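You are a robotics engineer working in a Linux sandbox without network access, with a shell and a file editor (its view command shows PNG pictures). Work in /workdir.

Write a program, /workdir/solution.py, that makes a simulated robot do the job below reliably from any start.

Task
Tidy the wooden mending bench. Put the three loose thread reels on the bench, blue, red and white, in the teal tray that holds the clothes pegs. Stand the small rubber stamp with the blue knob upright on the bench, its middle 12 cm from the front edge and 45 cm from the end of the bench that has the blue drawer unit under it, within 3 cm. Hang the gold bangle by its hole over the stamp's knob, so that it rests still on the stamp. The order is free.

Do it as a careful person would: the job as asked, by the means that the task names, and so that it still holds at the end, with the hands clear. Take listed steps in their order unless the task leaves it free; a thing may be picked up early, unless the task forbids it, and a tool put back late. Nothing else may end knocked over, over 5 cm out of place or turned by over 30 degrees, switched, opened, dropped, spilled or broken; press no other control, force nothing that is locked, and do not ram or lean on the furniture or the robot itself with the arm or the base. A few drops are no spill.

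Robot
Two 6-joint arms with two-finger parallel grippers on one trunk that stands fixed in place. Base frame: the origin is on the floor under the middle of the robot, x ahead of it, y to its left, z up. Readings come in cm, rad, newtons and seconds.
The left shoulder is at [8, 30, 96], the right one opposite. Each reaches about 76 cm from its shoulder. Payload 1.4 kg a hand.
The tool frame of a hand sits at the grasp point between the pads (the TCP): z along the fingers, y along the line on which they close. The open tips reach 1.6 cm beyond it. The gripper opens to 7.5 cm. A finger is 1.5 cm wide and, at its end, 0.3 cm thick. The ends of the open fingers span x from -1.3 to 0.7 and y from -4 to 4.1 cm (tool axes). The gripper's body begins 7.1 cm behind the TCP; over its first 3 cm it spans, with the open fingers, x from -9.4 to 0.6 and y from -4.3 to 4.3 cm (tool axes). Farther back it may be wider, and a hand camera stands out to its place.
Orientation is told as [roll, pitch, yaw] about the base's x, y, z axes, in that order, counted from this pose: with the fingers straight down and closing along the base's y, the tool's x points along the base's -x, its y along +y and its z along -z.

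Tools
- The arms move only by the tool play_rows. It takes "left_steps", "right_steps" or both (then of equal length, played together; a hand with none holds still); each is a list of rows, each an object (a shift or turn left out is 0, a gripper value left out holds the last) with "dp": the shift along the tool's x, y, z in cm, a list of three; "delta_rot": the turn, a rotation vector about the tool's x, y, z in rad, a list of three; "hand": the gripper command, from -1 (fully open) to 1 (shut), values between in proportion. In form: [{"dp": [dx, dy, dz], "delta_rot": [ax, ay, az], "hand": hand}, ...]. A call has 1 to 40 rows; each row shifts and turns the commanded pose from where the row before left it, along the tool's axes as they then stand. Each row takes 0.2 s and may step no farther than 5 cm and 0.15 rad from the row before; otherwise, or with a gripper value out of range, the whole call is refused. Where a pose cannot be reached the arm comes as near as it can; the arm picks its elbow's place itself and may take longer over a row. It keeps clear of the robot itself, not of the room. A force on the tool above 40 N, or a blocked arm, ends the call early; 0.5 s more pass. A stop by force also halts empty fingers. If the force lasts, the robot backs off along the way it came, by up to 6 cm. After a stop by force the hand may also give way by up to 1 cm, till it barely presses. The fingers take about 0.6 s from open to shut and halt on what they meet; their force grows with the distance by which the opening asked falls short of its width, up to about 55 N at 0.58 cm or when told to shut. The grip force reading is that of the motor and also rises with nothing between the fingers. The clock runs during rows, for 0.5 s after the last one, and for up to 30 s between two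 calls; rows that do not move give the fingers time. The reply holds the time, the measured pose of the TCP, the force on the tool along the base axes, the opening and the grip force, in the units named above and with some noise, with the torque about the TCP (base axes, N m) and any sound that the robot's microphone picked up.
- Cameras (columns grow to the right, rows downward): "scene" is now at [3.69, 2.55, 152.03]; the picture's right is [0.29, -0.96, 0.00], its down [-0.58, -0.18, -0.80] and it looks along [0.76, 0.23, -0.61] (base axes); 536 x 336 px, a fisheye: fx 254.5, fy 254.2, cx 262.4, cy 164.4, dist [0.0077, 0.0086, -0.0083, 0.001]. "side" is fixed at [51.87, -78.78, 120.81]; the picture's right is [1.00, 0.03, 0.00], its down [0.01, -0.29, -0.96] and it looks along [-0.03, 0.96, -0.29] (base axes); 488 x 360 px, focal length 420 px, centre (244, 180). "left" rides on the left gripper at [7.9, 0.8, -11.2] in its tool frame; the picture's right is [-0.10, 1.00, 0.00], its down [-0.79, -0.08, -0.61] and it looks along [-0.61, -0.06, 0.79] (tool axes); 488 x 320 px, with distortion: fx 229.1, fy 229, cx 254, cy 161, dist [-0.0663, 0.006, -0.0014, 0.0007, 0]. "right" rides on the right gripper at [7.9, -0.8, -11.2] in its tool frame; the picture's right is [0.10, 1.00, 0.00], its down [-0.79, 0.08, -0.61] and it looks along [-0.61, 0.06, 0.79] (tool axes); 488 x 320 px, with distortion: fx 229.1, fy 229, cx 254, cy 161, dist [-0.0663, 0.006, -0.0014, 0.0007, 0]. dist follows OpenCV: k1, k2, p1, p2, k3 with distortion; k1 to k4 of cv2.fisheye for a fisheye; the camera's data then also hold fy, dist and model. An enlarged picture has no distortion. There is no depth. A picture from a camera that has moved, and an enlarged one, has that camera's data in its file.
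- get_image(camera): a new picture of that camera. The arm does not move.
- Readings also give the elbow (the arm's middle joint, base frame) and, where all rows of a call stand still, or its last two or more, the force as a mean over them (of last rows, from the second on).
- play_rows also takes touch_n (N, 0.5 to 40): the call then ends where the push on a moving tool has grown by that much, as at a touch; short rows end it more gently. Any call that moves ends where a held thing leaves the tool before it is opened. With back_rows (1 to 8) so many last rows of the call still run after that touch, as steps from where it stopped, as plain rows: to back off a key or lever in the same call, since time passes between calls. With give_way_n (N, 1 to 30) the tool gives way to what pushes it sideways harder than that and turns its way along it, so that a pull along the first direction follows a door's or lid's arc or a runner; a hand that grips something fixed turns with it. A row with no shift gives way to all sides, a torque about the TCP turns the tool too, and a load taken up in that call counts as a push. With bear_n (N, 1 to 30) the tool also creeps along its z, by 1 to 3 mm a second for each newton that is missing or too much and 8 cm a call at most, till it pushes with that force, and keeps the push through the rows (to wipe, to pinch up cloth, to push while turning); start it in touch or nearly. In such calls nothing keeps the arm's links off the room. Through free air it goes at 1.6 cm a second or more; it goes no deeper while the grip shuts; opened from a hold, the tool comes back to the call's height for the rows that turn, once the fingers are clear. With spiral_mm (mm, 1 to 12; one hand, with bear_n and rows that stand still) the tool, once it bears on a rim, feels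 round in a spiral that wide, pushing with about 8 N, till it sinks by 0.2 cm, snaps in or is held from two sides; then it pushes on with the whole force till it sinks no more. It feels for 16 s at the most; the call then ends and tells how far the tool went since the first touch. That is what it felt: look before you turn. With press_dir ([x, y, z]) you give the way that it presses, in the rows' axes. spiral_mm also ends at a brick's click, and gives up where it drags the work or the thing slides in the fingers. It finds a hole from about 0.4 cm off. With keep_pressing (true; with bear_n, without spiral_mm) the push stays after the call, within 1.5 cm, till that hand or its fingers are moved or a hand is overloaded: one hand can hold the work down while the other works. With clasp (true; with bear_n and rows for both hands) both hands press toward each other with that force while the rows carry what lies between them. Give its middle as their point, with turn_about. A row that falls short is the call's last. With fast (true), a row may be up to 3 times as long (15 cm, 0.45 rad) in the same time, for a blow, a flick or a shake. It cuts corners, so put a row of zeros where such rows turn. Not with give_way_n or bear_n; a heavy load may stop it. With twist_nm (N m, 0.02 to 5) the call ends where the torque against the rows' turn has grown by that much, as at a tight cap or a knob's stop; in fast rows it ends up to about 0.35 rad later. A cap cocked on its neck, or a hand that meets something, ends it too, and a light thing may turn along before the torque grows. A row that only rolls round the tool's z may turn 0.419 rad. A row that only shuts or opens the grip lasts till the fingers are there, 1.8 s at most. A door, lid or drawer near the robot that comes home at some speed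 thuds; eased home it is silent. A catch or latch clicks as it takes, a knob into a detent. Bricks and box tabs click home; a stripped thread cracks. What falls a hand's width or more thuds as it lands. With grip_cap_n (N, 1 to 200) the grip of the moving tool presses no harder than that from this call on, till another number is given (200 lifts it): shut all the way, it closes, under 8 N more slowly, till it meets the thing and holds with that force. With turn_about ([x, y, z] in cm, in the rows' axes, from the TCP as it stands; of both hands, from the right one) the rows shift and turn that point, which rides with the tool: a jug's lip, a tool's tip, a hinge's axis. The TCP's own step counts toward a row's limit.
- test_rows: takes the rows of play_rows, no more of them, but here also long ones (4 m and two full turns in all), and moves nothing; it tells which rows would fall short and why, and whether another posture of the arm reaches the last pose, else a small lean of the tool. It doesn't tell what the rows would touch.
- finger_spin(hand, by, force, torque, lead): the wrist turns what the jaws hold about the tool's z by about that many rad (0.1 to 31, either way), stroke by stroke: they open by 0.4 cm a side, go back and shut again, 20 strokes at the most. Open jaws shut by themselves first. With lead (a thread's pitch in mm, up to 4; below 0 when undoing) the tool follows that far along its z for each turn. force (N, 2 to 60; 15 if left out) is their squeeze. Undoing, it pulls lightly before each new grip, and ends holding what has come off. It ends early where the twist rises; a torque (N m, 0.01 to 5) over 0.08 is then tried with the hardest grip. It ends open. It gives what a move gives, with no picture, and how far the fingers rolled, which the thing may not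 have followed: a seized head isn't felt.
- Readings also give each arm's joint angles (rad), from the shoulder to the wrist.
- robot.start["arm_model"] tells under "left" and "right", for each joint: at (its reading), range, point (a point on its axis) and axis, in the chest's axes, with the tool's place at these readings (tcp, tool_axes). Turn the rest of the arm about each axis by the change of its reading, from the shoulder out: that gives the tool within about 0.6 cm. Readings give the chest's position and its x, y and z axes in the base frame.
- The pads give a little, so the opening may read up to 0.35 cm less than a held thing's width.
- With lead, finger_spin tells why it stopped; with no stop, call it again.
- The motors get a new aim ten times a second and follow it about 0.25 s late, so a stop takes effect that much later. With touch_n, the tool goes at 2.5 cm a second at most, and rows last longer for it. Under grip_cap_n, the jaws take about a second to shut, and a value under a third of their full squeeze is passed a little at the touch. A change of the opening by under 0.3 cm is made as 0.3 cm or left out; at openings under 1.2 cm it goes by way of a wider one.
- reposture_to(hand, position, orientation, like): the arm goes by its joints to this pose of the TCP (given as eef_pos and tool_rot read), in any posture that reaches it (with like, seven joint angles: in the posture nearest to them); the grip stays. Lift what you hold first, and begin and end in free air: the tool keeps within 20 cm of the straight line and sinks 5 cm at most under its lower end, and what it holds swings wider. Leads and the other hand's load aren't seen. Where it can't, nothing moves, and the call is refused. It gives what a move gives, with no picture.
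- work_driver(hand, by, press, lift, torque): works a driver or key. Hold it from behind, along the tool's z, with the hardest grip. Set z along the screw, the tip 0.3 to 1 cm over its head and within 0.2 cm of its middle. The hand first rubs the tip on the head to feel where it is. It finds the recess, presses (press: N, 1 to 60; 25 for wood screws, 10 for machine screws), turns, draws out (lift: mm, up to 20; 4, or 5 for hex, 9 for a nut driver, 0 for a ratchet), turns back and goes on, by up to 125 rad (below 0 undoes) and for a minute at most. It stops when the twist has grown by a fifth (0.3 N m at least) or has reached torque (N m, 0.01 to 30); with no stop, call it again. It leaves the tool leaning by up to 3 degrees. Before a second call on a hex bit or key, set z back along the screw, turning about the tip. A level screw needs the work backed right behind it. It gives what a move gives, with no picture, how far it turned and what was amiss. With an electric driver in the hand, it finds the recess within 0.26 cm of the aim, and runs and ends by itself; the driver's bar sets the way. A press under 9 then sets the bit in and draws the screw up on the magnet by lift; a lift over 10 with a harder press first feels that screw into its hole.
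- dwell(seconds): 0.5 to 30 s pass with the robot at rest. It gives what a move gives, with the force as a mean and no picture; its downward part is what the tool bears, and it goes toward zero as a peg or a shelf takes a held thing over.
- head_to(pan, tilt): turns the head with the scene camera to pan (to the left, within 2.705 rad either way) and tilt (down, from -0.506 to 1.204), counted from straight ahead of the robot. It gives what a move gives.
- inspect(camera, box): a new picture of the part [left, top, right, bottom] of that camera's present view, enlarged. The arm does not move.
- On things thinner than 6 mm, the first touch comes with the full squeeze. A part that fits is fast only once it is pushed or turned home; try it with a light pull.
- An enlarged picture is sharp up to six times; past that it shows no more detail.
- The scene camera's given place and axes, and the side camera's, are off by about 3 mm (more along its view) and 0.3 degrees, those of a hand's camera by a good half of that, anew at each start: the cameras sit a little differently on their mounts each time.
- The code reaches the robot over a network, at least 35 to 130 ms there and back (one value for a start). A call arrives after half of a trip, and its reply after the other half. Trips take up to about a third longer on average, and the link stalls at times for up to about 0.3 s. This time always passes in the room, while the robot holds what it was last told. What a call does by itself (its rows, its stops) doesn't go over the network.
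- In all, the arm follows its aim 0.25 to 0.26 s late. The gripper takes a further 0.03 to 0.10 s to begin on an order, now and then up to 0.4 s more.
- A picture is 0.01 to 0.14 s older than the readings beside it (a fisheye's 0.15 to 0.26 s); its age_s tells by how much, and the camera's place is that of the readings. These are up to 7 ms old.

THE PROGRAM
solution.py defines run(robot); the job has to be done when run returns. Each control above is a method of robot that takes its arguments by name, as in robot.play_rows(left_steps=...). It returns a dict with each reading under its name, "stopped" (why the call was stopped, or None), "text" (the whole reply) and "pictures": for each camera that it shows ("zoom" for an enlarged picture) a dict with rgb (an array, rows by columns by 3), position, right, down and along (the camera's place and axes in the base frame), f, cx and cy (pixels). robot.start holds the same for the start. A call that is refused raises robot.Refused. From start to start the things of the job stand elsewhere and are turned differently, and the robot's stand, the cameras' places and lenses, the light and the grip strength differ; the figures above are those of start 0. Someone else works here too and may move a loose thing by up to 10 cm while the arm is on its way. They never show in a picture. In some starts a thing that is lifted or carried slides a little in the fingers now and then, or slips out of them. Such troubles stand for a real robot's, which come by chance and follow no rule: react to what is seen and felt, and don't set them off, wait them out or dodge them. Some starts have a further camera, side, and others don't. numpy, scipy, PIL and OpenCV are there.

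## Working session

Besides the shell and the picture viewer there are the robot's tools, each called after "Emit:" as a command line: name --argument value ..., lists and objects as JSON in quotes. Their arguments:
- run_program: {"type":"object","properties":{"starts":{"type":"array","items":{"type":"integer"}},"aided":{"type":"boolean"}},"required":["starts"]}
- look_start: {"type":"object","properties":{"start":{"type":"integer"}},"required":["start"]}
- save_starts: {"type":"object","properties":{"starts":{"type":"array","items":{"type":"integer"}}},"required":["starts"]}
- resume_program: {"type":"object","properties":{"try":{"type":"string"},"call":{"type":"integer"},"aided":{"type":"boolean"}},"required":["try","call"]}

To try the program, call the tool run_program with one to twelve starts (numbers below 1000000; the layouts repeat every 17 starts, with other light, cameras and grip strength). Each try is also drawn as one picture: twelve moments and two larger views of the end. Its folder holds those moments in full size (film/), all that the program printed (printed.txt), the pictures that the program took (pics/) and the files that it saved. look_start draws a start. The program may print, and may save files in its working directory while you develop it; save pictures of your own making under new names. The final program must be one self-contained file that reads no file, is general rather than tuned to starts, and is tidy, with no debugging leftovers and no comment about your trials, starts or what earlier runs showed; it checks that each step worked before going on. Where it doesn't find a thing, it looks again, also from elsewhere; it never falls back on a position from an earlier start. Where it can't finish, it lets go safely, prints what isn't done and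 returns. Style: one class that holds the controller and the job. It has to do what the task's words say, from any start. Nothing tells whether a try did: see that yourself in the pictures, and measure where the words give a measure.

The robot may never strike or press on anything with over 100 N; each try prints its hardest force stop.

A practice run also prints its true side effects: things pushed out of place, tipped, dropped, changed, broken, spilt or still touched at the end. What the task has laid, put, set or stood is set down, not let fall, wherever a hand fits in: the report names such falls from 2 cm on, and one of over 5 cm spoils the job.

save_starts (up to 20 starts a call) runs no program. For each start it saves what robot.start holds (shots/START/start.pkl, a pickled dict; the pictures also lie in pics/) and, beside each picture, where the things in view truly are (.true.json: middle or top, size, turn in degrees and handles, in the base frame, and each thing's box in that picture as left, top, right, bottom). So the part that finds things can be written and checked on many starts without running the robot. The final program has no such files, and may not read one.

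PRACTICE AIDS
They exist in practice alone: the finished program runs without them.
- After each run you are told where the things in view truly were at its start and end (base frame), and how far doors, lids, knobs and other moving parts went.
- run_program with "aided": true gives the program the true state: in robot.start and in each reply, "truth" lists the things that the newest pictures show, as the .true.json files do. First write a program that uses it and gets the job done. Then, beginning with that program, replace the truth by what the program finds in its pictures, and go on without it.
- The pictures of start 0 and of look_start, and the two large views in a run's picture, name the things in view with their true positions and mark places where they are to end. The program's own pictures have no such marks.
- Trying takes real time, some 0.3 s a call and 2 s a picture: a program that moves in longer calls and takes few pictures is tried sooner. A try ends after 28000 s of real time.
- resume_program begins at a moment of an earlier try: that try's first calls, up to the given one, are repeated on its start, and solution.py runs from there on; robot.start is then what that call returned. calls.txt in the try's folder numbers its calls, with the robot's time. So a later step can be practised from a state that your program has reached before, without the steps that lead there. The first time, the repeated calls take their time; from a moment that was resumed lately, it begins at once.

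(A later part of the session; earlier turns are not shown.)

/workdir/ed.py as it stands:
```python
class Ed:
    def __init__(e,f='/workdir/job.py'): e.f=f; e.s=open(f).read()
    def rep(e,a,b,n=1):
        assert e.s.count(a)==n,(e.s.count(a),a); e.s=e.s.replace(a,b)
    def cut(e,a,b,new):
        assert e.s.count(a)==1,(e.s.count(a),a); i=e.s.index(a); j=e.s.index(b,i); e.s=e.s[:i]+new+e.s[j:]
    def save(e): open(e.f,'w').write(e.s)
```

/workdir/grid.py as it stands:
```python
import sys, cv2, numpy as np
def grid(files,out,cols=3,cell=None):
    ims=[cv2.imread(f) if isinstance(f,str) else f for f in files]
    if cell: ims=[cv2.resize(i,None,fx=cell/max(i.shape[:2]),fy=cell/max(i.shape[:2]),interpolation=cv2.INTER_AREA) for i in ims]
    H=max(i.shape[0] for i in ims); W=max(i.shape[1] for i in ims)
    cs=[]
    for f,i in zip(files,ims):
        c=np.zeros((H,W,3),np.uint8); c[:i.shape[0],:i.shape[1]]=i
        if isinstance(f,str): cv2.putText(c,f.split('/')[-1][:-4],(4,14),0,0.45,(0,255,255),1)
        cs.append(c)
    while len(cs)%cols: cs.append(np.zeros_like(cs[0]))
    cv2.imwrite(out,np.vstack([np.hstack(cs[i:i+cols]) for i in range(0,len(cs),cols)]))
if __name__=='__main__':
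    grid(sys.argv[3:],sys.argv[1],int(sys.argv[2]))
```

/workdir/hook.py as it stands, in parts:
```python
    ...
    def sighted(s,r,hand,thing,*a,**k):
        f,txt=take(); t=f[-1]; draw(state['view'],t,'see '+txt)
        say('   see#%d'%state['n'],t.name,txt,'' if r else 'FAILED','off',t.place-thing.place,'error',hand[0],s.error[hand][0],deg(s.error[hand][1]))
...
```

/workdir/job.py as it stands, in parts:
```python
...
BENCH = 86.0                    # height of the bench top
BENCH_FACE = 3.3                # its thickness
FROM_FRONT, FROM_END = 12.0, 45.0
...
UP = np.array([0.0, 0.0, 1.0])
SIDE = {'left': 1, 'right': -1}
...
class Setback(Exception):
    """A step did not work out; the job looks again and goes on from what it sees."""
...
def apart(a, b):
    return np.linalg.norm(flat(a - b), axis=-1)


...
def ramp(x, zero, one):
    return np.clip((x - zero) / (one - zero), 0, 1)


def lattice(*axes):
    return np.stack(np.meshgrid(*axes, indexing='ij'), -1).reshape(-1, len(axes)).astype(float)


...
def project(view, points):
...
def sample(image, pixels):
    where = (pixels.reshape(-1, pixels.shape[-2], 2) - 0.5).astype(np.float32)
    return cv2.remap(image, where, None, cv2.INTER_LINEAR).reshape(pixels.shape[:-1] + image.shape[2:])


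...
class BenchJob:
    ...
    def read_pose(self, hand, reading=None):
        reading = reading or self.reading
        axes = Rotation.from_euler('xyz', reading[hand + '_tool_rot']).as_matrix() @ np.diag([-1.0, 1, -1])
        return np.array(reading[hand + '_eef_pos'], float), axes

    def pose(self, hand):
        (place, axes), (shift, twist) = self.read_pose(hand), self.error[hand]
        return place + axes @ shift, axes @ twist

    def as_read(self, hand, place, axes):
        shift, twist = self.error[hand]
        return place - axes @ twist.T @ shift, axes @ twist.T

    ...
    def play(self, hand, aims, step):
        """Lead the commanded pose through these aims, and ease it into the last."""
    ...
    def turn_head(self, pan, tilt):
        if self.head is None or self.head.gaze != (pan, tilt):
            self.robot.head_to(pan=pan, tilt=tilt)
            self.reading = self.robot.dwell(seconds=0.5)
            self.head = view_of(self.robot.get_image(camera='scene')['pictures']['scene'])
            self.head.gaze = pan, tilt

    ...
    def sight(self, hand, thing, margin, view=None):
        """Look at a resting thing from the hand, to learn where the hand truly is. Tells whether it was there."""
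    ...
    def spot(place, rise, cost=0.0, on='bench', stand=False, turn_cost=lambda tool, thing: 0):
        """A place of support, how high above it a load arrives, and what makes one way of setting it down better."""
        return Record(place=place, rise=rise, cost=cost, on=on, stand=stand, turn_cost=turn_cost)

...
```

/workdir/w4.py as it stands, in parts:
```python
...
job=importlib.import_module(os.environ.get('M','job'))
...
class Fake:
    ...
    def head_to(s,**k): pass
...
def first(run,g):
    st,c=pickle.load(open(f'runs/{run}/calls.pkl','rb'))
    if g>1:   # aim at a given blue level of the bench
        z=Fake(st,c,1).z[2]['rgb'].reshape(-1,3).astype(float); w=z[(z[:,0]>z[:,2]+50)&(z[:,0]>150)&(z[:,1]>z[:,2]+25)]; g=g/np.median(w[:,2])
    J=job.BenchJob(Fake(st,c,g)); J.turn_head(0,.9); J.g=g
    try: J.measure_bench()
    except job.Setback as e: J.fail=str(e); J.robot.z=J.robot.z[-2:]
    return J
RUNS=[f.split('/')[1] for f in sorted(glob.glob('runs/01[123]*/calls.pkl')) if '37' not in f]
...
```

View /workdir/v/a.png

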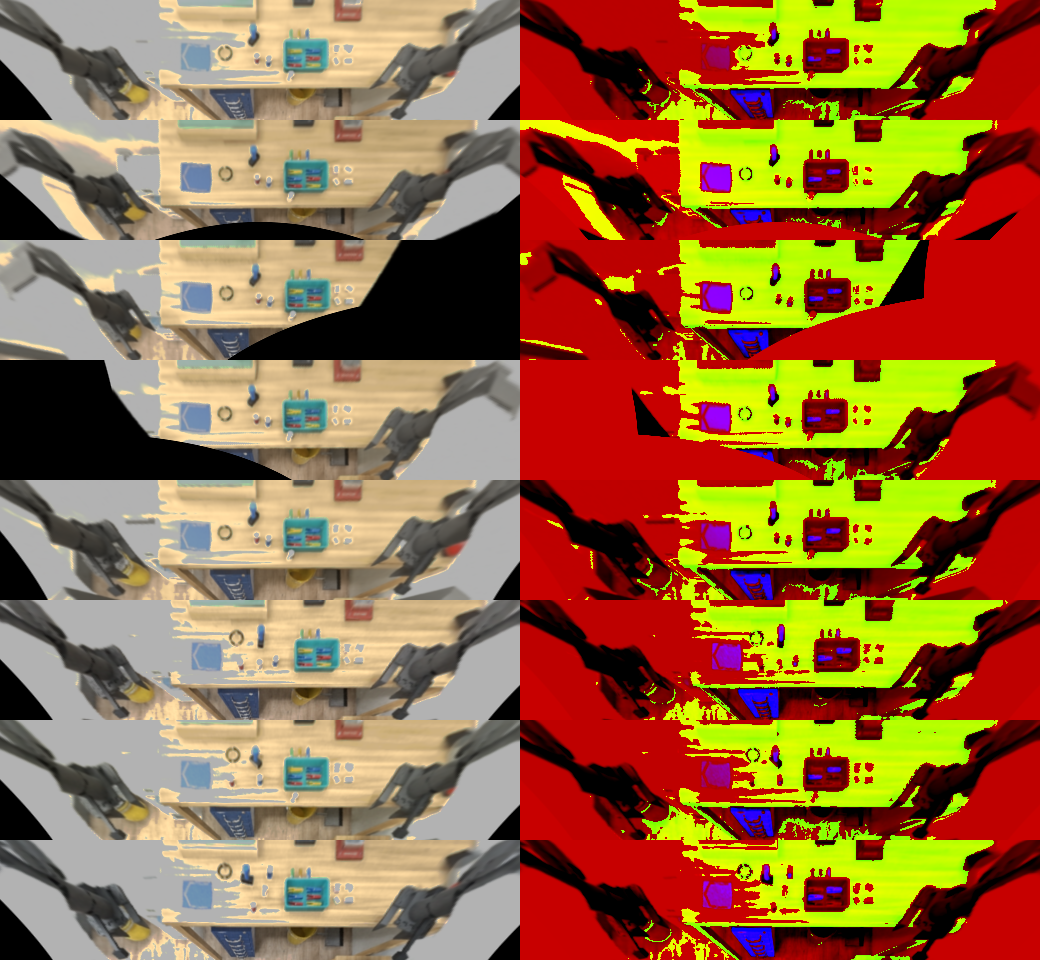

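```bash
cd /workdir && grep -v "play#\|miss\|drop \|open#" runs/013_start39/log.txt | cut -c1-210 | head -70; cat runs/013_start39/printed.txt
```

```text
goal [50.41  4.72 86.  ] [ 1.   -0.01  0.  ]
  survey#7 tray[ 50.78 -22.17  88.  ]0.61 stam[57.85  1.56 89.8 ]0.61 bang[61.86 12.88 86.5 ]0.67 blue[48.21 -0.31 88.  ]0.57 red [47.61 13.37 88.  ]0.56 whit[ 39.79 -16.76  88.  ]0.59
PLAN#8 white reel [ 39.79 -16.76  88.  ] ('right', 3.2, 'z', array([ 0.49,  0.19, -0.85]), array([ 39.59, -16.84,  88.87]))
  survey#11 tray[ 50.78 -22.17  88.  ]0.61 stam[57.86  1.57 89.8 ]0.61 bang[61.85 12.88 86.5 ]0.67 blue[48.22 -0.31 88.  ]0.56 red [47.61 13.38 88.  ]0.56 whit[ 39.79 -16.75  88.  ]0.59
   see#12 white reel 0.64  off [-0.83  0.34  0.78] error r [-0.31 -0.4   0.94] [ 1.53  0.64 -1.81]
   see#14 white reel 0.64  off [ 0.04 -0.05 -0.12] error r [-0.4  -0.32  0.85] [ 1.68  1.1  -2.02]
   see#16 white reel 0.63  off [ 0.04  0.08 -0.07] error r [-0.4  -0.37  0.75] [ 1.84  1.46 -2.1 ]
   load#19 0.70 [-0.03  0.03  0.58] up [-0.  0.  1.]
  survey#22 tray[ 50.78 -22.17  88.  ]0.61 stam[57.85  1.57 89.8 ]0.60 bang[61.87 12.87 86.5 ]0.66 blue[48.21 -0.31 88.  ]0.57 red [47.61 13.38 88.  ]0.57
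   load#23 0.65 0.65 [-0.03  0.04  0.59] up [-0.01 -0.    1.  ]
   pegs#24 0.92 [ 0.3 -0.1  0. ]
   load#25 0.66 0.65 [-0.03  0.04  0.59] up [-0. -0.  1.]
   pegs#26 0.92 [-0.1  0.1  0.2]
   load#28 0.71 0.70 [-0.02  0.03  0.61] up [0. 0. 1.]
   pegs#29 0.91 [-0.3 -0.1  0.2]
  survey#36 tray[ 50.78 -22.17  88.  ]0.62 stam[57.86  1.57 89.8 ]0.61 bang[61.85 12.88 86.5 ]0.67 blue[48.21 -0.31 88.  ]0.57 red [47.62 13.38 88.  ]0.56 whit[ 54.1  -15.87  89.4 ]0.71
PLAN#36 red reel [47.62 13.38 88.  ] ('right', 3.7, 'z', array([ 0.42,  0.44, -0.8 ]), array([47.48, 13.24, 88.85]))
  survey#39 tray? stam? bang? blue? red [47.59 13.42 88.  ]0.62 whit?
   see#40 red reel 0.64  off [-0.14  0.74 -0.05] error r [-0.18 -0.79  0.79] [ 2.38  2.15 -1.98]
   see#42 red reel 0.63  off [-0.11  0.16  0.27] error r [-0.03 -0.97  0.98] [ 2.54  2.6  -1.95]
   see#44 red reel 0.66  off [-0.02  0.1   0.02] error r [ 0.02 -1.06  0.96] [ 2.58  2.85 -1.9 ]
   load#48 0.67 [ 0.48 -0.07  0.9 ] up [0. 0. 1.]
DROPPED red
  !!#55 play the red reel has left the hand
  !!#55 travel the red reel has left the hand
  !!#55 put the red reel has left the hand
  survey#57 tray[ 52.84 -23.32  88.  ]0.54 stam[57.86  1.57 89.8 ]0.60 bang[61.83 12.89 86.5 ]0.68 blue[48.2 -0.3 88. ]0.56 whit[ 56.13 -16.95  89.4 ]0.72 red [41.84  7.32 87.34]0.54L
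PLAN#58 red reel [41.84  7.32 87.34] ('right', 6.0, 'z', array([ 0.36,  0.24, -0.9 ]), array([41.39,  7.01, 88.  ]))
  survey#61 tray[ 52.92 -23.31  88.  ]0.52 stam[57.86  1.57 89.8 ]0.59 bang[61.87 12.9  86.5 ]0.68 blue[48.21 -0.3  88.  ]0.56 whit[ 56.17 -16.94  89.4 ]0.72 red [41.85  7.31 87.34]0.54L
   see#62 red reel 0.00 FAILED off [-2.77 -2.18  3.09] error r [ 0.02 -1.06  0.96] [ 2.58  2.85 -1.9 ]
  !!#62 pick the red reel is not where it was
  survey#64 tray[ 52.92 -23.32  88.  ]0.52 stam[57.86  1.57 89.8 ]0.60 bang[61.88 12.92 86.5 ]0.68 blue[48.21 -0.3  88.  ]0.57 whit[ 56.18 -16.94  89.4 ]0.72 red [41.84  7.31 87.34]0.54L
PLAN#64 red reel [41.84  7.31 87.34] ('right', 8.1, 'z', array([ 0.62,  0.42, -0.66]), array([41.15,  6.84, 87.81]))
  survey#67 tray[ 52.91 -23.32  88.  ]0.52 stam[57.86  1.57 89.8 ]0.60 bang[61.87 12.91 86.5 ]0.68 blue[48.2  -0.31 88.  ]0.57 whit[ 56.18 -16.94  89.4 ]0.72 red [41.83  7.31 87.34]0.54L
   see#68 red reel 0.00 FAILED off [-2.77 -2.18  3.1 ] error r [ 0.02 -1.06  0.96] [ 2.58  2.85 -1.9 ]
  !!#68 pick the red reel is not where it was
  survey#70 tray[ 52.91 -23.32  88.  ]0.52 stam[57.86  1.57 89.8 ]0.60 bang[61.86 12.9  86.5 ]0.68 blue[48.2 -0.3 88. ]0.57 whit[ 56.17 -16.94  89.4 ]0.72 red [41.83  7.32 87.34]0.54L
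PLAN#70 red reel [41.83  7.32 87.34] ('right', 9.6, 'z', array([ 0.28,  0.19, -0.94]), array([41.46,  7.06, 88.01]))
  survey#73 tray[ 52.9  -23.31  88.  ]0.52 stam[57.85  1.57 89.8 ]0.59 bang[61.83 12.91 86.5 ]0.68 blue[48.2 -0.3 88. ]0.57 whit[ 56.17 -16.94  89.4 ]0.72 red [41.83  7.32 87.34]0.53L
   see#74 red reel 0.00 FAILED off [-2.77 -2.18  3.1 ] error r [ 0.02 -1.06  0.96] [ 2.58  2.85 -1.9 ]
  !!#74 pick the red reel is not where it was
  survey#76 tray[ 52.83 -23.34  88.  ]0.53 stam[57.86  1.57 89.8 ]0.60 bang[61.85 12.92 86.5 ]0.67 blue[48.2 -0.3 88. ]0.57 whit[ 56.17 -16.94  89.4 ]0.72 red [41.83  7.32 87.34]0.53L
PLAN#76 red reel [41.83  7.32 87.34] ('right', 12.0, 'z', array([ 0.62,  0.42, -0.66]), array([41.13,  6.85, 87.81]))
  survey#79 tray[ 52.91 -23.32  88.  ]0.53 stam[57.84  1.58 89.8 ]0.59 bang[61.85 12.91 86.5 ]0.68 blue[48.21 -0.31 88.  ]0.57 whit[ 56.17 -16.95  89.4 ]0.72 red [41.83  7.32 87.34]0.53L
   see#80 red reel 0.00 FAILED off [-2.76 -2.18  3.1 ] error r [ 0.02 -1.06  0.96] [ 2.58  2.85 -1.9 ]
  !!#80 pick the red reel is not where it was
  survey#82 tray[ 52.91 -23.32  88.  ]0.53 stam[57.85  1.57 89.8 ]0.59 bang[61.86 12.91 86.5 ]0.67 blue[48.2  -0.31 88.  ]0.57 whit[ 56.18 -16.95  89.4 ]0.72 red [41.83  7.32 87.34]0.53L
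PLAN#82 red reel [41.83  7.32 87.34] ('right', 13.5, 'z', array([ 0.28,  0.19, -0.94]), array([41.45,  7.06, 88.01]))
  survey#85 tray[ 52.92 -23.32  88.  ]0.53 stam[57.86  1.57 89.8 ]0.59 bang[61.87 12.91 86.5 ]0.67 blue[48.21 -0.31 88.  ]0.57 whit[ 56.18 -16.94  89.4 ]0.72 red [41.84  7.32 87.34]0.53L
   see#86 red reel 0.00 FAILED off [-2.76 -2.18  3.1 ] error r [ 0.02 -1.06  0.96] [ 2.58  2.85 -1.9 ]
  !!#86 pick the red reel is not where it was
  survey#88 tray[ 52.91 -23.32  88.  ]0.52 stam[57.85  1.57 89.8 ]0.59 bang[61.86 12.91 86.5 ]0.67 blue[48.2  -0.31 88.  ]0.57 whit[ 56.17 -16.95  89.4 ]0.72 red [41.83  7.32 87.34]0.53L
PLAN#88 blue reel [48.2  -0.31 88.  ] ('right', 3.8, 'z', array([ 0.36,  0.25, -0.9 ]), array([48.02, -0.44, 88.89]))
  survey#91 tray[ 52.92 -23.32  88.  ]0.52 stam[57.84  1.57 89.8 ]0.58 bang[61.86 12.91 86.5 ]0.67 blue[48.2 -0.3 88. ]0.56 whit[ 56.17 -16.94  89.4 ]0.72 red [41.83  7.31 87.34]0.53L
   see#92 blue reel 0.00 FAILED off [-3.26 -1.4   3.07] error r [ 0.02 -1.06  0.96] [ 2.58  2.85 -1.9 ]
  !!#92 pick the blue reel is not where it was
  survey#94 tray[ 52.92 -23.32  88.  ]0.52 stam[57.86  1.57 89.8 ]0.59 bang[61.86 12.92 86.5 ]0.67 blue[48.21 -0.3  88.  ]0.57 whit[ 56.18 -16.94  89.4 ]0.72 red [41.84  7.32 87.34]0.53L
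PLAN#94 blue reel [48.21 -0.3  88.  ] ('right', 4.6, 'z', array([ 0.51, -0.1 , -0.85]), array([48.  , -0.26, 88.87]))
  survey#97 tray[ 52.91 -23.31  88.  ]0.52 stam[57.85  1.57 89.8 ]0.60 bang[61.84 12.9  86.5 ]0.68 blue[48.2 -0.3 88. ]0.57 whit[ 56.18 -16.94  89.4 ]0.72 red [41.84  7.32 87.34]0.54L
   see#98 blue reel 0.00 FAILED off [-3.25 -1.4   3.07] error r [ 0.02 -1.06  0.96] [ 2.58  2.85 -1.9 ]
  !!#98 pick the blue reel is not where it was
  survey#100 tray[ 52.9  -23.32  88.  ]0.52 stam[57.85  1.57 89.8 ]0.59 bang[61.85 12.9  86.5 ]0.67 blue[48.2 -0.3 88. ]0.57 whit[ 56.17 -16.94  89.4 ]0.72 red [41.82  7.33 87.34]0.54L
PLAN#100 blue reel [48.2 -0.3 88. ] ('right', 4.6, 'z', array([ 0.07,  0.43, -0.9 ]), array([48.17, -0.53, 88.89]))
  survey#104 tray[ 53.88 -23.49  88.  ]0.52 stam[57.85  1.58 89.8 ]0.60 bang[61.84 12.91 86.5 ]0.67 blue[48.19 -0.3  88.  ]0.57 whit[ 57.27 -17.14  89.4 ]0.72 red [41.82  7.32 87.34]0.54L
   see#105 blue reel 0.00 FAILED off [-3.16 -1.59  3.08] error r [ 0.02 -1.06  0.96] [ 2.58  2.85 -1.9 ]
  !!#105 pick the blue reel is not where it was
  survey#108 tray[ 54.03 -23.46  88.  ]0.60 stam[57.82  1.58 89.8 ]0.60 bang[61.84 12.91 86.5 ]0.68 blue[48.2 -0.3 88. ]0.57 whit[ 57.54 -17.18  89.4 ]0.72 red [41.84  7.32 87.34]0.54L
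PLAN#109 blue reel [48.2 -0.3 88. ] ('right', 6.1, 'z', array([ 0.56,  0.39, -0.73]), array([48.06, -0.41, 88.83]))
  survey#112 tray[ 54.05 -23.47  88.  ]0.60 stam[57.85  1.57 89.8 ]0.60 bang[61.86 12.91 86.5 ]0.67 blue[48.21 -0.31 88.  ]0.56 whit[ 57.56 -17.2   89.4 ]0.71 red [41.83  7.31 87.34]0.53L
   see#113 blue reel 0.00 FAILED off [-3.14 -1.63  3.08] error r [ 0.02 -1.06  0.96] [ 2.58  2.85 -1.9 ]
Setback: the red reel has left the hand.
Setback: the red reel is not where it was.
Setback: the red reel is not where it was.
Setback: the red reel is not where it was.
Setback: the red reel is not where it was.
Setback: the red reel is not where it was.
Setback: the blue reel is not where it was.
Setback: the blue reel is not where it was.
Setback: the blue reel is not where it was.
Setback: the blue reel is not where it was.
Setback: the blue reel is not where it was.
Setback: the blue reel is not where it was.
Setback: the stamp is not where it was.
Setback: the stamp has left the hand.
Setback: no way to take the stamp.
Setback: stopped in row 6 (left hand): the force on the tool passed its limit at 40 N (the readings are from after the stop); the commanded pose is now the measured one.
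Setback: no way to take the stamp.
Setback: no way to take the stamp.
Setback: no way to take the stamp.
Not done: the blue reel is not in the tray.
Not done: the red reel is not in the tray.
The white reel is in the tray.
Not done: the stamp is not standing in its place.
Not done: the bangle is not resting on the stamp.
```

```bash
cd /workdir && awk '/load#48/,/see#68/' runs/013_start39/log.txt | grep -v survey | cut -c1-260; python3 - <<'EOF'
import pickle,cv2,numpy as np
st,c=pickle.load(open('/workdir/runs/013_start39/calls.pkl','rb'))
for n in range(48,63):
    r=c[n-1][2]; print(n,c[n-1][0],r.get('right_eef_pos'),r.get('right_tool_rot'),r.get('right_joint angles'),r.get('right_grip_width'))
ims=[cv2.resize(c[n-1][2]['pictures']['zoom']['rgb'][...,::-1],(300,300)) for n in (44,48,57,61,62,68,92,105)]
cv2.imwrite('/workdir/v/a.png',np.vstack([np.hstack(ims[:4]),np.hstack(ims[4:])]))
EOF
```

```text
   load#48 0.67 [ 0.48 -0.07  0.9 ] up [0. 0. 1.]
    play#49 r true [47.44 13.34 91.15] lag [0.16 0.16 0.82] F [-6.7, -7.6, -2.0] w 2.46 
     miss [-0.1  -0.08  0.13] 
    play#50 r true [46.98 13.03 94.47] lag [-2.17  0.7  -0.16] F [1.7, 0.5, -1.2] w 2.46 ["right hand out of reach, approached as far as the arm can: row 4 (row 4: the arm can't take that pose from this posture; short by 0.3 cm and 0.087 rad)"]
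    play#53 r true [47.23 10.98 99.37] lag [0.   2.31 0.5 ] F [2.4, 3.4, 0.5] w 6.76 
DROPPED red
   drop [ 54.22 -24.43  87.4 ] [ 54.05 -24.38  90.41] [ 0.6   0.07 -0.79] 1.4
  !!#55 play the red reel has left the hand
  !!#55 travel the red reel has left the hand
  !!#55 put the red reel has left the hand
    play#56 r true [ 56.1  -19.06  96.79] lag [-29.54 -24.     8.65] F [-3.1, 2.9, 18.4] w 0.0 ['right hand out of reach, approached as far as the arm can: row 7 (row 7: joint 4 at its end (1 is at the shoulder); short by 0.8 cm and 0.07 rad)']
PLAN#58 red reel [41.84  7.32 87.34] ('right', 6.0, 'z', array([ 0.36,  0.24, -0.9 ]), array([41.39,  7.01, 88.  ]))
    play#59 r true [ 56.11 -19.04  96.81] lag [-23.43  20.39   1.08] F [-3.5, 2.2, 17.3] w 0.0 ['right hand out of reach, approached as far as the arm can: row 1 (row 1: joint 4 at its end (1 is at the shoulder); short by 1.7 cm and 0.07 rad)']
   open#60 r 4.7 -> 4.66 0.1 [ 56.11 -19.05  96.81] 
   see#62 red reel 0.00 FAILED off [-2.77 -2.18  3.09] error r [ 0.02 -1.06  0.96] [ 2.58  2.85 -1.9 ]
  !!#62 pick the red reel is not where it was
    play#63 r true [ 56.11 -19.07  96.8 ] lag [-29.55 -23.99   8.64] F [-4.9, 2.9, 18.6] w 4.66 ['right hand out of reach, approached as far as the arm can: row 1 (row 1: joint 4 at its end (1 is at the shoulder); short by 1.7 cm and 0.087 rad)']
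PLAN#64 red reel [41.84  7.31 87.34] ('right', 8.1, 'z', array([ 0.62,  0.42, -0.66]), array([41.15,  6.84, 87.81]))
    play#65 r true [ 56.11 -19.05  96.82] lag [-23.93  20.04   0.83] F [-6.4, 1.9, 17.5] w 4.66 ['right hand out of reach, approached as far as the arm can: row 1 (row 1: joint 4 at its end (1 is at the shoulder); short by 1.7 cm and 0.07 rad)']
   open#66 r 4.7 -> 4.66 0.0 [ 56.11 -19.05  96.81] 
   see#68 red reel 0.00 FAILED off [-2.77 -2.18  3.1 ] error r [ 0.02 -1.06  0.96] [ 2.58  2.85 -1.9 ]
48 inspect None None None None
49 play_rows [46.29, 13.61, 91.96] [0.072, -0.695, 0.763] [0.81, 0.867, 0.0, 0.939, 0.641, 1.531, 0.037] 2.46
50 play_rows [45.88, 13.35, 95.32] [0.063, -0.604, 0.77] [0.813, 1.11, 0.0, 0.298, 1.127, 1.532, 0.037] 2.46
51 play_rows [46.01, 13.52, 95.63] [0.064, -0.615, 0.77] [0.815, 1.112, 0.0, 0.288, 1.124, 1.532, 0.037] 6.76
52 dwell [46.0, 13.53, 95.63] [0.064, -0.616, 0.77] [0.815, 1.112, 0.0, 0.288, 1.124, 1.532, 0.037] 6.76
53 play_rows [45.88, 11.04, 99.82] [0.115, -1.154, 0.724] [0.778, 0.417, 0.0, 1.658, -0.089, 1.504, 0.023] 6.76
54 play_rows [45.88, 10.93, 99.79] [0.108, -1.16, 0.733] [0.777, 0.414, 0.0, 1.672, -0.105, 1.503, 0.017] 0.0
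55 play_rows [57.96, -16.45, 92.65] [1.253, -0.89, -0.817] [0.091, 0.513, 0.0, 2.098, -0.826, 1.166, 0.569] 0.0
56 play_rows [54.77, -18.97, 97.31] [1.883, -0.78, -1.265] [-0.005, 0.621, 0.0, 2.3, -1.606, 1.051, 0.895] 0.0
57 inspect None None None None
58 inspect None None None None
59 play_rows [54.78, -18.95, 97.33] [1.883, -0.778, -1.265] [-0.003, 0.62, 0.0, 2.3, -1.606, 1.052, 0.895] 0.0
60 play_rows [54.78, -18.96, 97.33] [1.883, -0.778, -1.265] [-0.003, 0.62, 0.0, 2.3, -1.606, 1.052, 0.895] 4.66
61 inspect None None None None
62 inspect None None None None
```

View /workdir/v/a.png

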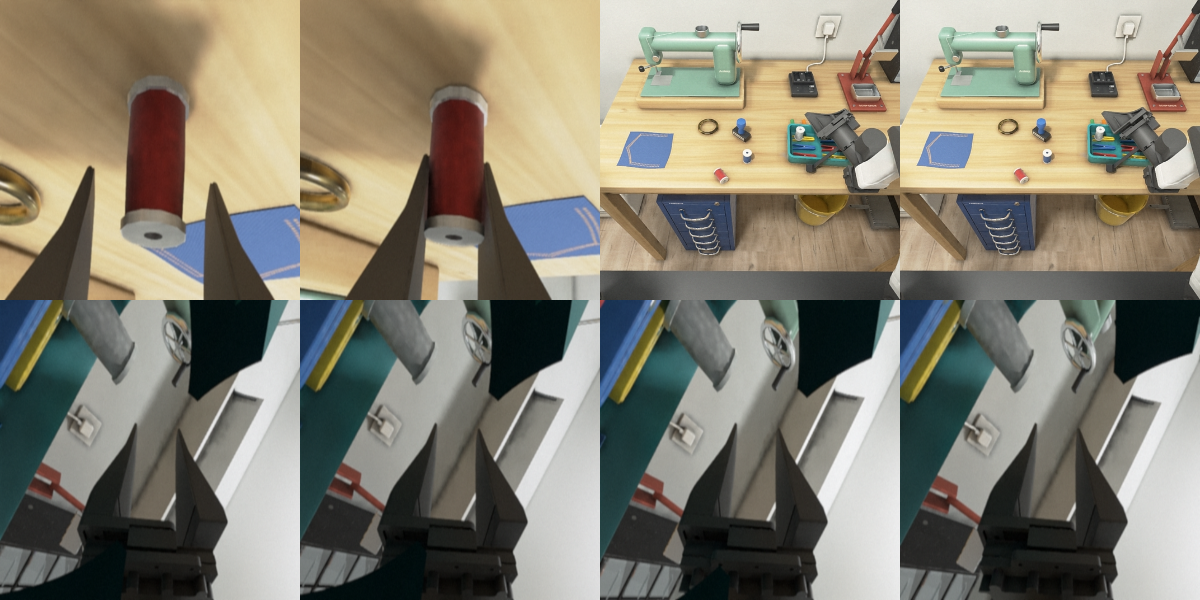

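```bash
cd /workdir && grep -c "out of reach" runs/01[012]*/log.txt | grep -v ":0"; python3 - <<'EOF'
import pickle
st,c=pickle.load(open('/workdir/runs/013_start39/calls.pkl','rb'))
for n in (50,55,56):
    r=c[n-1][2]; print(n,len(c[n-1][1]['right_steps']),repr(r['stopped']),[k for k in r if not k.startswith(('left_','right_'))]); print([x for x in r['text'].split('\n') if not x.startswith(('left_','right_'))])
EOF
grep -n "out of reach" runs/01[012]*/log.txt | cut -c1-300 | head; echo; grep -v "play#\|miss\|drop \|open#\|survey" runs/013_start36/log.txt | cut -c1-200 | awk '/DROPPED red/,0' | head -90
```

```text
50 13 None ['stopped', 'text', 'clock', 'right hand out of reach, approached as far as the arm can', "right joints allow a turn about the tool's z of", 'chest position', 'chest axes', 'head pan, tilt', 'pictures']
['clock: 72.4', "right hand out of reach, approached as far as the arm can: row 4 (row 4: the arm can't take that pose from this posture; short by 0.3 cm and 0.087 rad)", "right joints allow a turn about the tool's z of: [0.349, -0.524]", 'chest position: [0.01, 0.0, 95.97]', 'chest axes: [[1.0, 0.0, 0.0], [0.0, 1.0, 0.0], [0.0, 0.0, 1.0]]', 'head pan, tilt: [-0.002, 0.899]']
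55 26 None ['stopped', 'text', 'clock', "right joints allow a turn about the tool's z of", 'chest position', 'chest axes', 'head pan, tilt', 'pictures']
['clock: 88.4', "right joints allow a turn about the tool's z of: [1.745, -2.269]", 'chest position: [-0.03, 0.03, 95.97]', 'chest axes: [[1.0, 0.0, 0.0005], [0.0, 1.0, -0.0004], [-0.0005, 0.0004, 1.0]]', 'head pan, tilt: [-0.002, 0.899]']
56 26 None ['stopped', 'text', 'clock', 'right hand out of reach, approached as far as the arm can', "right joints allow a turn about the tool's z of", 'chest position', 'chest axes', 'head pan, tilt', 'pictures']
['clock: 90.4', 'right hand out of reach, approached as far as the arm can: row 7 (row 7: joint 4 at its end (1 is at the shoulder); short by 0.8 cm and 0.07 rad)', "right joints allow a turn about the tool's z of: [0.175, -0.873]", 'chest position: [-0.02, 0.02, 95.97]', 'chest axes: [[1.0, 0.0, 0.0003], [0.0, 1.0, -0.0002], [-0.0003, 0.0002, 1.0]]', 'head pan, tilt: [-0.002, 0.899]']

DROPPED red
  !!#27 play the red reel has left the hand
  !!#27 travel the red reel has left the hand
  !!#27 put the red reel has left the hand
PLAN#29 red reel [36.9   5.2  87.34] ('right', 5.9, 'z', array([ 0.43,  0.29, -0.85]), array([36.38,  4.85, 87.98]))
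   see#33 red reel 0.45  off [-0.13 -0.62 -0.11] error r [ 0.49 -0.73 -0.01] [ 0.54  2.11 -0.81]
   see#35 red reel 0.44  off [ 0.12  0.15 -0.09] error r [ 0.66 -0.8  -0.2 ] [ 0.39  1.49 -1.33]
   see#37 red reel 0.47  off [-0.15 -0.03  0.13] error r [ 0.62 -0.85 -0.02] [ 0.3   1.15 -1.68]
   load#40 0.44 [-0.11  0.07  0.73] up [ 0.82  0.57 -0.  ]
   load#44 0.50 0.51 [0.2  0.06 1.23] up [1.   0.01 0.  ]
   pegs#45 0.88 [-0.5 -0.1  0.1]
   load#46 0.50 0.51 [0.21 0.06 1.25] up [1.   0.01 0.  ]
   pegs#47 0.88 [ 0.  -0.1  0. ]
   load#49 0.54 0.55 [0.2  0.05 1.25] up [ 1.    0.01 -0.01]
   pegs#50 0.85 [-0.1  0.1  0. ]
PLAN#57 white reel [ 40.66 -13.88  88.  ] ('right', 6.6, 'z', array([ 0.05,  0.34, -0.94]), array([ 40.62, -14.12,  88.91]))
   see#61 white reel 0.00 FAILED off [ 1.13  0.1  -0.74] error r [ 0.2  -0.75  0.37] [ 0.22  0.83 -1.68]
  !!#61 pick the white reel is not where it was
PLAN#63 white reel [ 40.66 -13.89  88.  ] ('right', 7.7, 'z', array([ 0.52, -0.09, -0.85]), array([ 40.45, -13.85,  88.87]))
   see#67 white reel 0.57  off [ 0.09  0.36 -0.01] error r [ 0.14 -1.02  0.31] [ 0.68  1.13 -1.75]
   see#69 white reel 0.59  off [ 0.17 -0.22 -0.13] error r [ 0.2  -0.83  0.1 ] [ 0.57  1.51 -1.82]
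   see#72 white reel 0.60  off [ 0.01  0.01 -0.04] error r [ 0.18 -0.84  0.06] [ 0.61  1.61 -1.84]
   load#75 0.66 [-0.08  0.06  0.76] up [0. 0. 1.]
   load#79 0.60 0.64 [-0.07  0.06  0.79] up [ 0.02 -0.    1.  ]
   pegs#80 0.80 [-0.4 -0.3  0.4]
   load#82 0.62 0.67 [-0.04  0.06  0.82] up [0. 0. 1.]
   pegs#83 0.80 [ 0.  -0.1  0. ]
   load#85 0.26 0.26 [-0.04  0.06  0.82] up [ 0.01 -0.    1.  ]
   pegs#86 0.77 [ 0.3  0.  -0.2]
PLAN#93 blue reel [ 58.02 -11.89  88.  ] ('right', 4.2, 'z', array([ 0.41,  0.14, -0.9 ]), array([ 57.81, -11.96,  88.89]))
   see#97 blue reel 0.64  off [ 0.51  0.25 -0.26] error r [ 0.46 -0.56 -0.27] [ 0.18  2.12 -1.63]
   see#99 blue reel 0.57  off [-0.05  0.27  0.19] error r [ 0.55 -0.83 -0.12] [ 0.25  2.35 -1.46]
   see#101 blue reel 0.59  off [0.01 0.11 0.05] error r [ 0.61 -0.93 -0.09] [ 0.14  2.48 -1.31]
   load#105 0.61 [-0.1   0.1   1.05] up [0. 0. 1.]
   load#109 0.74 0.79 [-0.11  0.09  1.01] up [ 0. -0.  1.]
   pegs#110 0.91 [-0.3 -0.5  0.1]
   load#112 0.75 0.79 [-0.12  0.08  1.  ] up [-0. -0.  1.]
   pegs#113 0.91 [0.  0.1 0. ]
   load#115 0.73 0.78 [-0.1   0.08  1.04] up [ 0.02 -0.    1.  ]
   pegs#116 0.89 [ 0.  -0.1  0.2]
PLAN#125 stamp [54.27 -2.53 89.8 ] ('right', 3.0, 'z', array([ 0.45,  0.26, -0.85]), array([54.08, -2.63, 91.77]))
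   see#129 stamp 0.75  off [ 0.83  0.44 -0.72] error r [ 0.77 -0.55 -0.77] [-0.27  2.37 -1.27]
   see#131 stamp 0.71  off [-0.33  0.16  0.3 ] error r [ 0.78 -0.82 -0.42] [-0.02  2.24 -1.24]
   see#133 stamp 0.62  off [0.07 0.12 0.  ] error r [ 0.88 -0.89 -0.48] [ 0.01  2.31 -1.2 ]
   load#137 0.62 [0.93 0.02 1.95] up [0. 0. 1.]
DROPPED stamp
  !!#144 play the stamp has left the hand
  !!#144 travel the stamp has left the hand
  !!#144 put the stamp has left the hand
PLAN#146 stamp [ 51.12 -10.26  87.54] None
PLAN#146 stamp [ 51.12 -10.26  87.54] None
PLAN#147 stamp [ 51.12 -10.27  87.54] None
PLAN#147 stamp [ 51.12 -10.27  87.54] ('left', 7.7, 'z', array([ 0.2 , -0.72, -0.66]), array([ 51.57, -11.9 ,  87.81]))
   see#151 stamp 0.50  off [-0.4   1.62  0.17] error l [-0.88 -0.04  1.35] [ 0.03 -0.42 -0.29]
   see#153 stamp 0.50  off [ 0.7  -0.33 -0.43] error l [-0.97 -0.57  0.77] [ 0.2   0.73 -0.94]
   see#156 stamp 0.35  off [ 0.44 -0.34 -0.06] error l [-0.73 -0.91  0.44] [ 0.87  2.31 -0.53]
   load#159 0.19 [ 1.39 -0.1  -1.23] up [ 0.26 -0.96  0.  ]
  !!#161 play the stamp has left the hand
  !!#161 move the stamp has left the hand
  !!#161 pick the stamp has left the hand
PLAN#163 stamp [ 51.63 -10.6   87.54] None
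PLAN#163 stamp [ 51.63 -10.6   87.54] ('left', 7.9, 'z', array([ 0.26, -0.63, -0.73]), array([ 52.27, -12.18,  87.88]))
   see#167 stamp 0.49  off [-1.44  1.    0.08] error l [-1.4  -0.18  1.5 ] [ 0.02  0.91 -0.23]
   see#169 stamp 0.45  off [ 0.64 -0.4  -0.12] error l [-1.05 -0.59  1.  ] [ 0.46  1.05 -0.28]
   see#172 stamp 0.30 FAILED off [ 0.25  0.03 -0.01] error l [-1.05 -0.59  1.  ] [ 0.46  1.05 -0.28]
   load#175 0.23 [ 1.45  0.14 -1.17] up [ 0.38 -0.93  0.  ]
   load#179 0.07 0.13 [ 1.45  0.14 -1.17] up [-0.19 -0.98 -0.01]
   load#181 0.05 0.09 [ 1.45  0.14 -1.17] up [-0.22 -0.98 -0.  ]
   load#183 0.07 0.13 [ 1.45  0.14 -1.17] up [-0.23 -0.97 -0.  ]
PLAN#192 stamp [45.18 -7.82 87.54] None
PLAN#192 stamp [45.18 -7.82 87.54] None
PLAN#193 stamp [45.19 -7.82 87.54] None
PLAN#193 stamp [45.19 -7.82 87.54] None
real 569s calls 194
```

```bash
cd /workdir && python3 - <<'EOF'
import pickle,cv2,numpy as np
from grid import grid
f=dict(pickle.load(open('/workdir/runs/013_start36/fits.pkl','rb')))
st,c=pickle.load(open('/workdir/runs/013_start36/calls.pkl','rb'))
ims=[cv2.resize(c[n-1][2]['pictures']['zoom']['rgb'][...,::-1],(220,220)) for n in (61,)]+[f[n] for n in (61,85,151,153,156,159,167,169,172,175,179,181,183)]
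ims+=[cv2.resize(c[n-1][2]['pictures']['zoom']['rgb'][...,::-1],(220,220)) for n in (146,)]
cv2.imwrite('/workdir/v/a.png',np.vstack([np.hstack(ims[i:i+5]) for i in (0,5,10)]))
z=c[60][2]['pictures']['zoom']['rgb']; print(z.shape)
EOF
awk '/see#156/,/PLAN#163/' runs/013_start36/log.txt | cut -c1-200
```

```text
(321, 488, 3)
   see#156 stamp 0.35  off [ 0.44 -0.34 -0.06] error l [-0.73 -0.91  0.44] [ 0.87  2.31 -0.53]
    play#157 l true [ 51.65 -11.9   87.77] lag [-0.06 -0.09 -0.73] F [-2.7, 2.1, 1.4] w 5.15 
     miss [ 0.08  0.   -0.04] 
   open#158 l 0 -> 3.08 17.5 [ 51.7  -12.02  87.79] 
   load#159 0.19 [ 1.39 -0.1  -1.23] up [ 0.26 -0.96  0.  ]
    play#160 l true [ 51.41 -11.77  88.89] lag [ 0.22 -0.32  1.63] F [1.9, -0.6, -0.6] w 3.08 
  !!#161 play the stamp has left the hand
  !!#161 move the stamp has left the hand
  !!#161 pick the stamp has left the hand
    play#162 l true [ 25.03  43.84 104.87] lag [-0.03  0.15  0.13] F [-1.1, -2.6, -2.3] w 0.0 
  survey#163 tray[ 45.01 -27.69  88.  ]0.57 bang[54.26  9.32 86.5 ]0.64 red [ 48.21 -29.85  88.74]0.66L whit[ 40.97 -30.15  89.4 ]0.65 blue[ 47.85 -21.57  89.4 ]0.67 stam[ 51.63 -10.6   87.54]0.52L
PLAN#163 stamp [ 51.63 -10.6   87.54] None
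```

View /workdir/v/a.png

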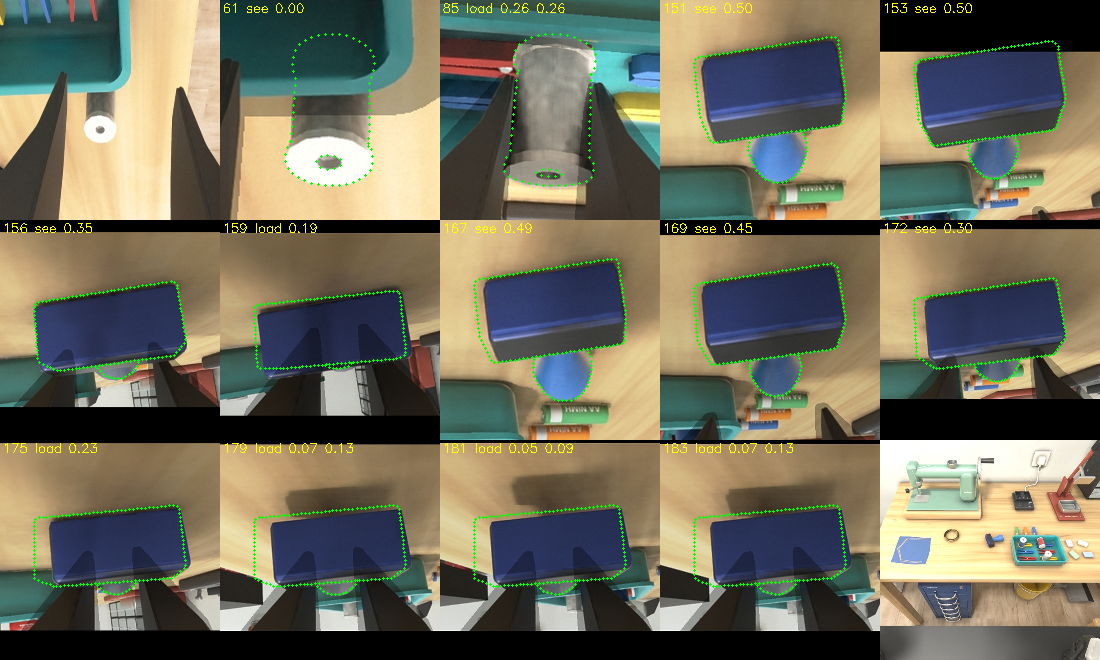

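```bash
cd /workdir && python3 - <<'EOF'
from ed import Ed
e=Ed()
e.rep('''class Setback(Exception):
    """A step did not work out; the job looks again and goes on from what it sees."""
''','''class Setback(Exception):
    """A step did not work out; the job looks again and goes on from what it sees."""


class OutOfReach(Setback):
    """An arm could not follow its way to the end."""
''')
e.rep('''            self.aim[hand] = self.read_pose(hand) if self.reading['stopped'] else part[-1]
''','''            fell_short = 'out of reach' in self.reading['text']
            self.aim[hand] = self.read_pose(hand) if self.reading['stopped'] or fell_short else part[-1]
''')
e.rep('''                raise Setback(self.reading['stopped'])
''','''                raise Setback(self.reading['stopped'])
            if fell_short:
                raise OutOfReach(f'the {hand} arm cannot go that way')
''')
e.rep('''            self.play(hand, [self.as_read(hand, above, axes), self.as_read(hand, *spot)], 3.5)
''','''            try:
                self.play(hand, [self.as_read(hand, above, axes), self.as_read(hand, *spot)], 3.5)
            except OutOfReach:
                angles = Rotation.from_matrix(spot[1] @ np.diag([-1.0, 1, -1])).as_euler('xyz')
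                self.reading = self.robot.reposture_to(hand=hand, position=spot[0].tolist(), orientation=angles.tolist(),
                                                       like=self.robot.start[hand + '_joint angles'])
                self.aim[hand] = self.read_pose(hand)
''')
e.rep('''    def scene_view(self, points):
''','''    def glare(self, gaze):
        """The share of the bench before the robot that is overexposed to plain white from this head pose."""
        self.turn_head(gaze)
        pixels = project(self.head, lattice(np.arange(40, 62), np.arange(-35, 40), [BENCH]))
        return (sample(self.head.rgb, pixels).min(1) > 245).mean()

    def scene_view(self, points):
''')
e.rep('''    def turn_head(self, pan, tilt):
        if self.head is None or self.head.gaze != (pan, tilt):
            self.robot.head_to(pan=pan, tilt=tilt)
''','''    def turn_head(self, gaze):
        if self.head is None or self.head.gaze != gaze:
            self.robot.head_to(pan=gaze[0], tilt=gaze[1])
''')
e.rep("self.head.gaze = pan, tilt","self.head.gaze = gaze")
e.rep('''        found = set()
        for pan, tilt in ((0, 0.9), (0.3, 0.75), (-0.3, 1.0), (0, 0.9)):
            self.turn_head(pan, tilt)
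''','''        if self.head is None and self.glare(self.gazes[0]) > 0.03:
            self.gazes = sorted(self.gazes, key=self.glare)
        found = set()
        for gaze in self.gazes + self.gazes[:1]:
            self.turn_head(gaze)
''')
e.rep('''        self.failed_grips = []
''','''        self.gazes = [(0, 0.9), (0.3, 0.75), (0, 0.58), (-0.3, 1.0)]        # pan and tilt of the head, best first
        self.failed_grips = []
''')
e.rep('''        self.goal = front + FROM_FRONT * self.inward + ((end - front) @ along - FROM_END) * along
''','''        corner = front + (end - front) @ along * along
        face = project(view, corner + np.arange(3, 7, 0.5)[:, None] * along - BENCH_FACE / 2 * UP)
        if bright_wood(view, face).mean() > 0.8:
            raise Setback('the end of the bench is not in sight')
        self.goal = corner + FROM_FRONT * self.inward - FROM_END * along
''')
e.rep('''        wood = (sample(view.maps['wood'], pixels) * ramp(sample(view.light, pixels), -0.7, -0.3)).mean(1)
''','''        wood = bright_wood(view, pixels).mean(1)
''')
e.rep('''def bench_edge(view,''','''def bright_wood(view, pixels):
    return sample(view.maps['wood'], pixels) * ramp(sample(view.light, pixels), -0.7, -0.3)


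def bench_edge(view,''')
e.rep('''        if not self.sight(hand, thing, 3.0 if hand in self.sighted else 4.0):
''','''        if not self.sight(hand, thing, 3.0 if hand in self.sighted else 4.0):
            self.error[hand] = NO_ERROR
            self.sighted.discard(hand)
''')
e.rep("self.error = {hand: (np.zeros(3), np.eye(3)) for hand in SIDE}      # true","self.error = dict.fromkeys(SIDE, NO_ERROR)                          # true")
e.rep("SIDE = {'left': 1","NO_ERROR = np.zeros(3), np.eye(3)\nSIDE = {'left': 1")
e.save()
EOF
sed -i 's/J.turn_head(0,.9)/J.turn_head((0,.9))/' w4.py
cat > w6.py <<'EOF'
import w4,pickle,numpy as np,job
from job import *
ref=pickle.load(open('data/ref.pk','rb'))
bw=job.bright_wood; last=[]
def spy(v,p):
    r=bw(v,p)
    if p.ndim==2: last.append((r.mean(),bw(v,p+[60,0]).mean()))
    return r
job.bright_wood=spy
for level in (.7,1,190,205,225):
    out=[]
    for run in w4.RUNS:
        last.clear(); J=w4.first(run,level)
        out.append((J.fail[:7] if J.goal is None else '%.1f'%apart(J.goal,ref[run][0]))+('/%.1f/%.1f'%last[0] if last else '')+'/g%.2f'%J.glare((0,.9)))
    print(level,' '.join(out))
EOF
python3 w6.py
```

```text
0.7 0.0/0.0/0.8/g0.00 0.0/0.0/0.9/g0.00 0.0/0.0/0.6/g0.00 0.0/0.0/0.6/g0.00 0.0/0.1/0.8/g0.00 0.0/0.0/0.8/g0.00 0.0/0.0/0.7/g0.00 0.0/0.1/0.8/g0.00 0.0/0.0/0.7/g0.00 0.1/0.0/1.0/g0.00 0.0/0.0/0.7/g0.00 0.0/0.1/1.0/g0.00 0.0/0.0/0.7/g0.00 0.0/0.1/0.8/g0.00 0.1/0.0/0.8/g0.00 0.0/0.0/0.8/g0.00 0.0/0.0/0.7/g0.00 0.0/0.1/0.8/g0.00 0.0/0.0/0.6/g0.00 0.1/0.0/0.9/g0.00 0.1/0.0/0.9/g0.00 0.0/0.1/0.9/g0.00 0.0/0.0/0.6/g0.00
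1 0.0/0.0/0.8/g0.00 0.0/0.0/0.9/g0.00 0.0/0.0/0.6/g0.00 0.0/0.0/0.6/g0.00 0.0/0.1/0.8/g0.00 0.0/0.0/0.8/g0.00 0.0/0.0/0.7/g0.00 0.0/0.1/0.8/g0.00 0.0/0.0/0.7/g0.00 0.0/0.0/1.0/g0.00 0.0/0.0/0.7/g0.00 0.0/0.1/1.0/g0.00 0.0/0.0/0.6/g0.00 0.0/0.1/0.8/g0.00 0.0/0.0/0.8/g0.00 0.0/0.0/0.8/g0.00 0.0/0.0/0.7/g0.00 0.0/0.1/0.8/g0.00 0.0/0.0/0.6/g0.00 0.0/0.0/0.8/g0.00 0.4/0.1/0.6/g0.00 0.0/0.1/0.8/g0.00 0.0/0.0/0.6/g0.00
190 0.0/0.0/0.8/g0.01 0.1/0.0/0.7/g0.01 0.0/0.2/0.5/g0.01 0.1/0.1/0.5/g0.01 0.1/0.0/0.8/g0.01 0.0/0.1/0.8/g0.00 0.0/0.1/0.7/g0.01 0.2/0.6/0.8/g0.01 0.0/0.2/0.5/g0.01 0.1/0.1/0.6/g0.02 0.1/0.0/0.5/g0.01 0.1/0.1/0.9/g0.01 0.1/0.0/0.6/g0.00 0.1/0.0/0.7/g0.00 0.1/0.0/0.7/g0.01 0.1/0.0/0.7/g0.01 0.0/0.0/0.7/g0.02 0.0/0.0/0.3/g0.01 0.2/0.1/0.6/g0.01 an edge/g0.01 an edge/g0.01 0.1/0.3/0.8/g0.01 0.1/0.1/0.5/g0.01
205 an edge/g0.05 an edge/g0.01 an edge/g0.03 an edge/g0.02 0.1/0.0/0.8/g0.01 0.0/0.1/0.8/g0.01 an edge/g0.03 0.0/0.7/0.8/g0.01 an edge/g0.05 an edge/g0.08 22.7/0.0/0.0/g0.04 0.1/0.1/1.0/g0.01 0.3/0.0/0.6/g0.00 0.2/0.0/0.7/g0.00 an edge/g0.01 an edge/g0.05 0.1/0.0/0.7/g0.09 an edge/g0.01 an edge/g0.02 0.1/0.5/0.7/g0.01 0.0/0.3/0.8/g0.01 0.0/0.3/0.9/g0.01 an edge/g0.02
225 an edge/g0.22 an edge/g0.06 an edge/g0.19 an edge/g0.14 an edge/g0.04 an edge/g0.06 an edge/g0.19 an edge/g0.05 an edge/g0.22 an edge/g0.23 an edge/g0.22 0.3/0.1/1.0/g0.04 an edge/g0.01 0.1/0.0/0.8/g0.01 an edge/g0.09 an edge/g0.22 an edge/g0.26 an edge/g0.03 an edge/g0.10 an edge/g0.06 an edge/g0.10 0.2/0.3/1.0/g0.02 an edge/g0.08
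```

```bash
cd /workdir && cat > w7.py <<'EOF'
import w4,pickle,numpy as np,job,sys,cv2
from job import *
ref=pickle.load(open('data/ref.pk','rb')); ims=[]
be=job.bench_edge; calls=[]
def spy(v,start,out,h):
    calls.append((v,start,out,h)); return be(v,start,out,h)
job.bench_edge=spy
for run,level in [(w4.RUNS[i],l) for i,l in ((0,205),(1,205),(10,205),(19,190),(20,190),(20,1),(7,205),(8,225))]:
    calls.clear(); J=w4.first(run,level); v,start,_,_=calls[-1]; goal=ref[run][0]
    xs,ys=np.arange(25,70,.2),goal[1]+np.arange(0,65,.2)
    G=lattice(xs,ys,[BENCH]).reshape(len(xs),len(ys),3); px=project(v,G)
    rgb=np.clip(sample(v.rgb,px)*.7,0,255).astype(np.uint8)[::-1,::-1,::-1].copy()
    m=(np.dstack([sample(v.maps['wood'],px),bright_wood(v,px),sample(v.maps['white'],px)*.4])*255).astype(np.uint8)[::-1,::-1].copy()
    c=(int((ys[-1]-start[1])/.2),int((xs[-1]-start[0])/.2)); cv2.circle(rgb,c,4,(0,0,255),-1); cv2.putText(rgb,f'{run} {level} {len(calls)}',(2,12),0,.45,(0,0,0),1)
    ims.append(np.hstack([rgb,m]))
cv2.imwrite('v/a.png',np.vstack([np.hstack(ims[i:i+2]) for i in range(0,8,2)]))
EOF
python3 w7.py
```

```text
(no output)
```

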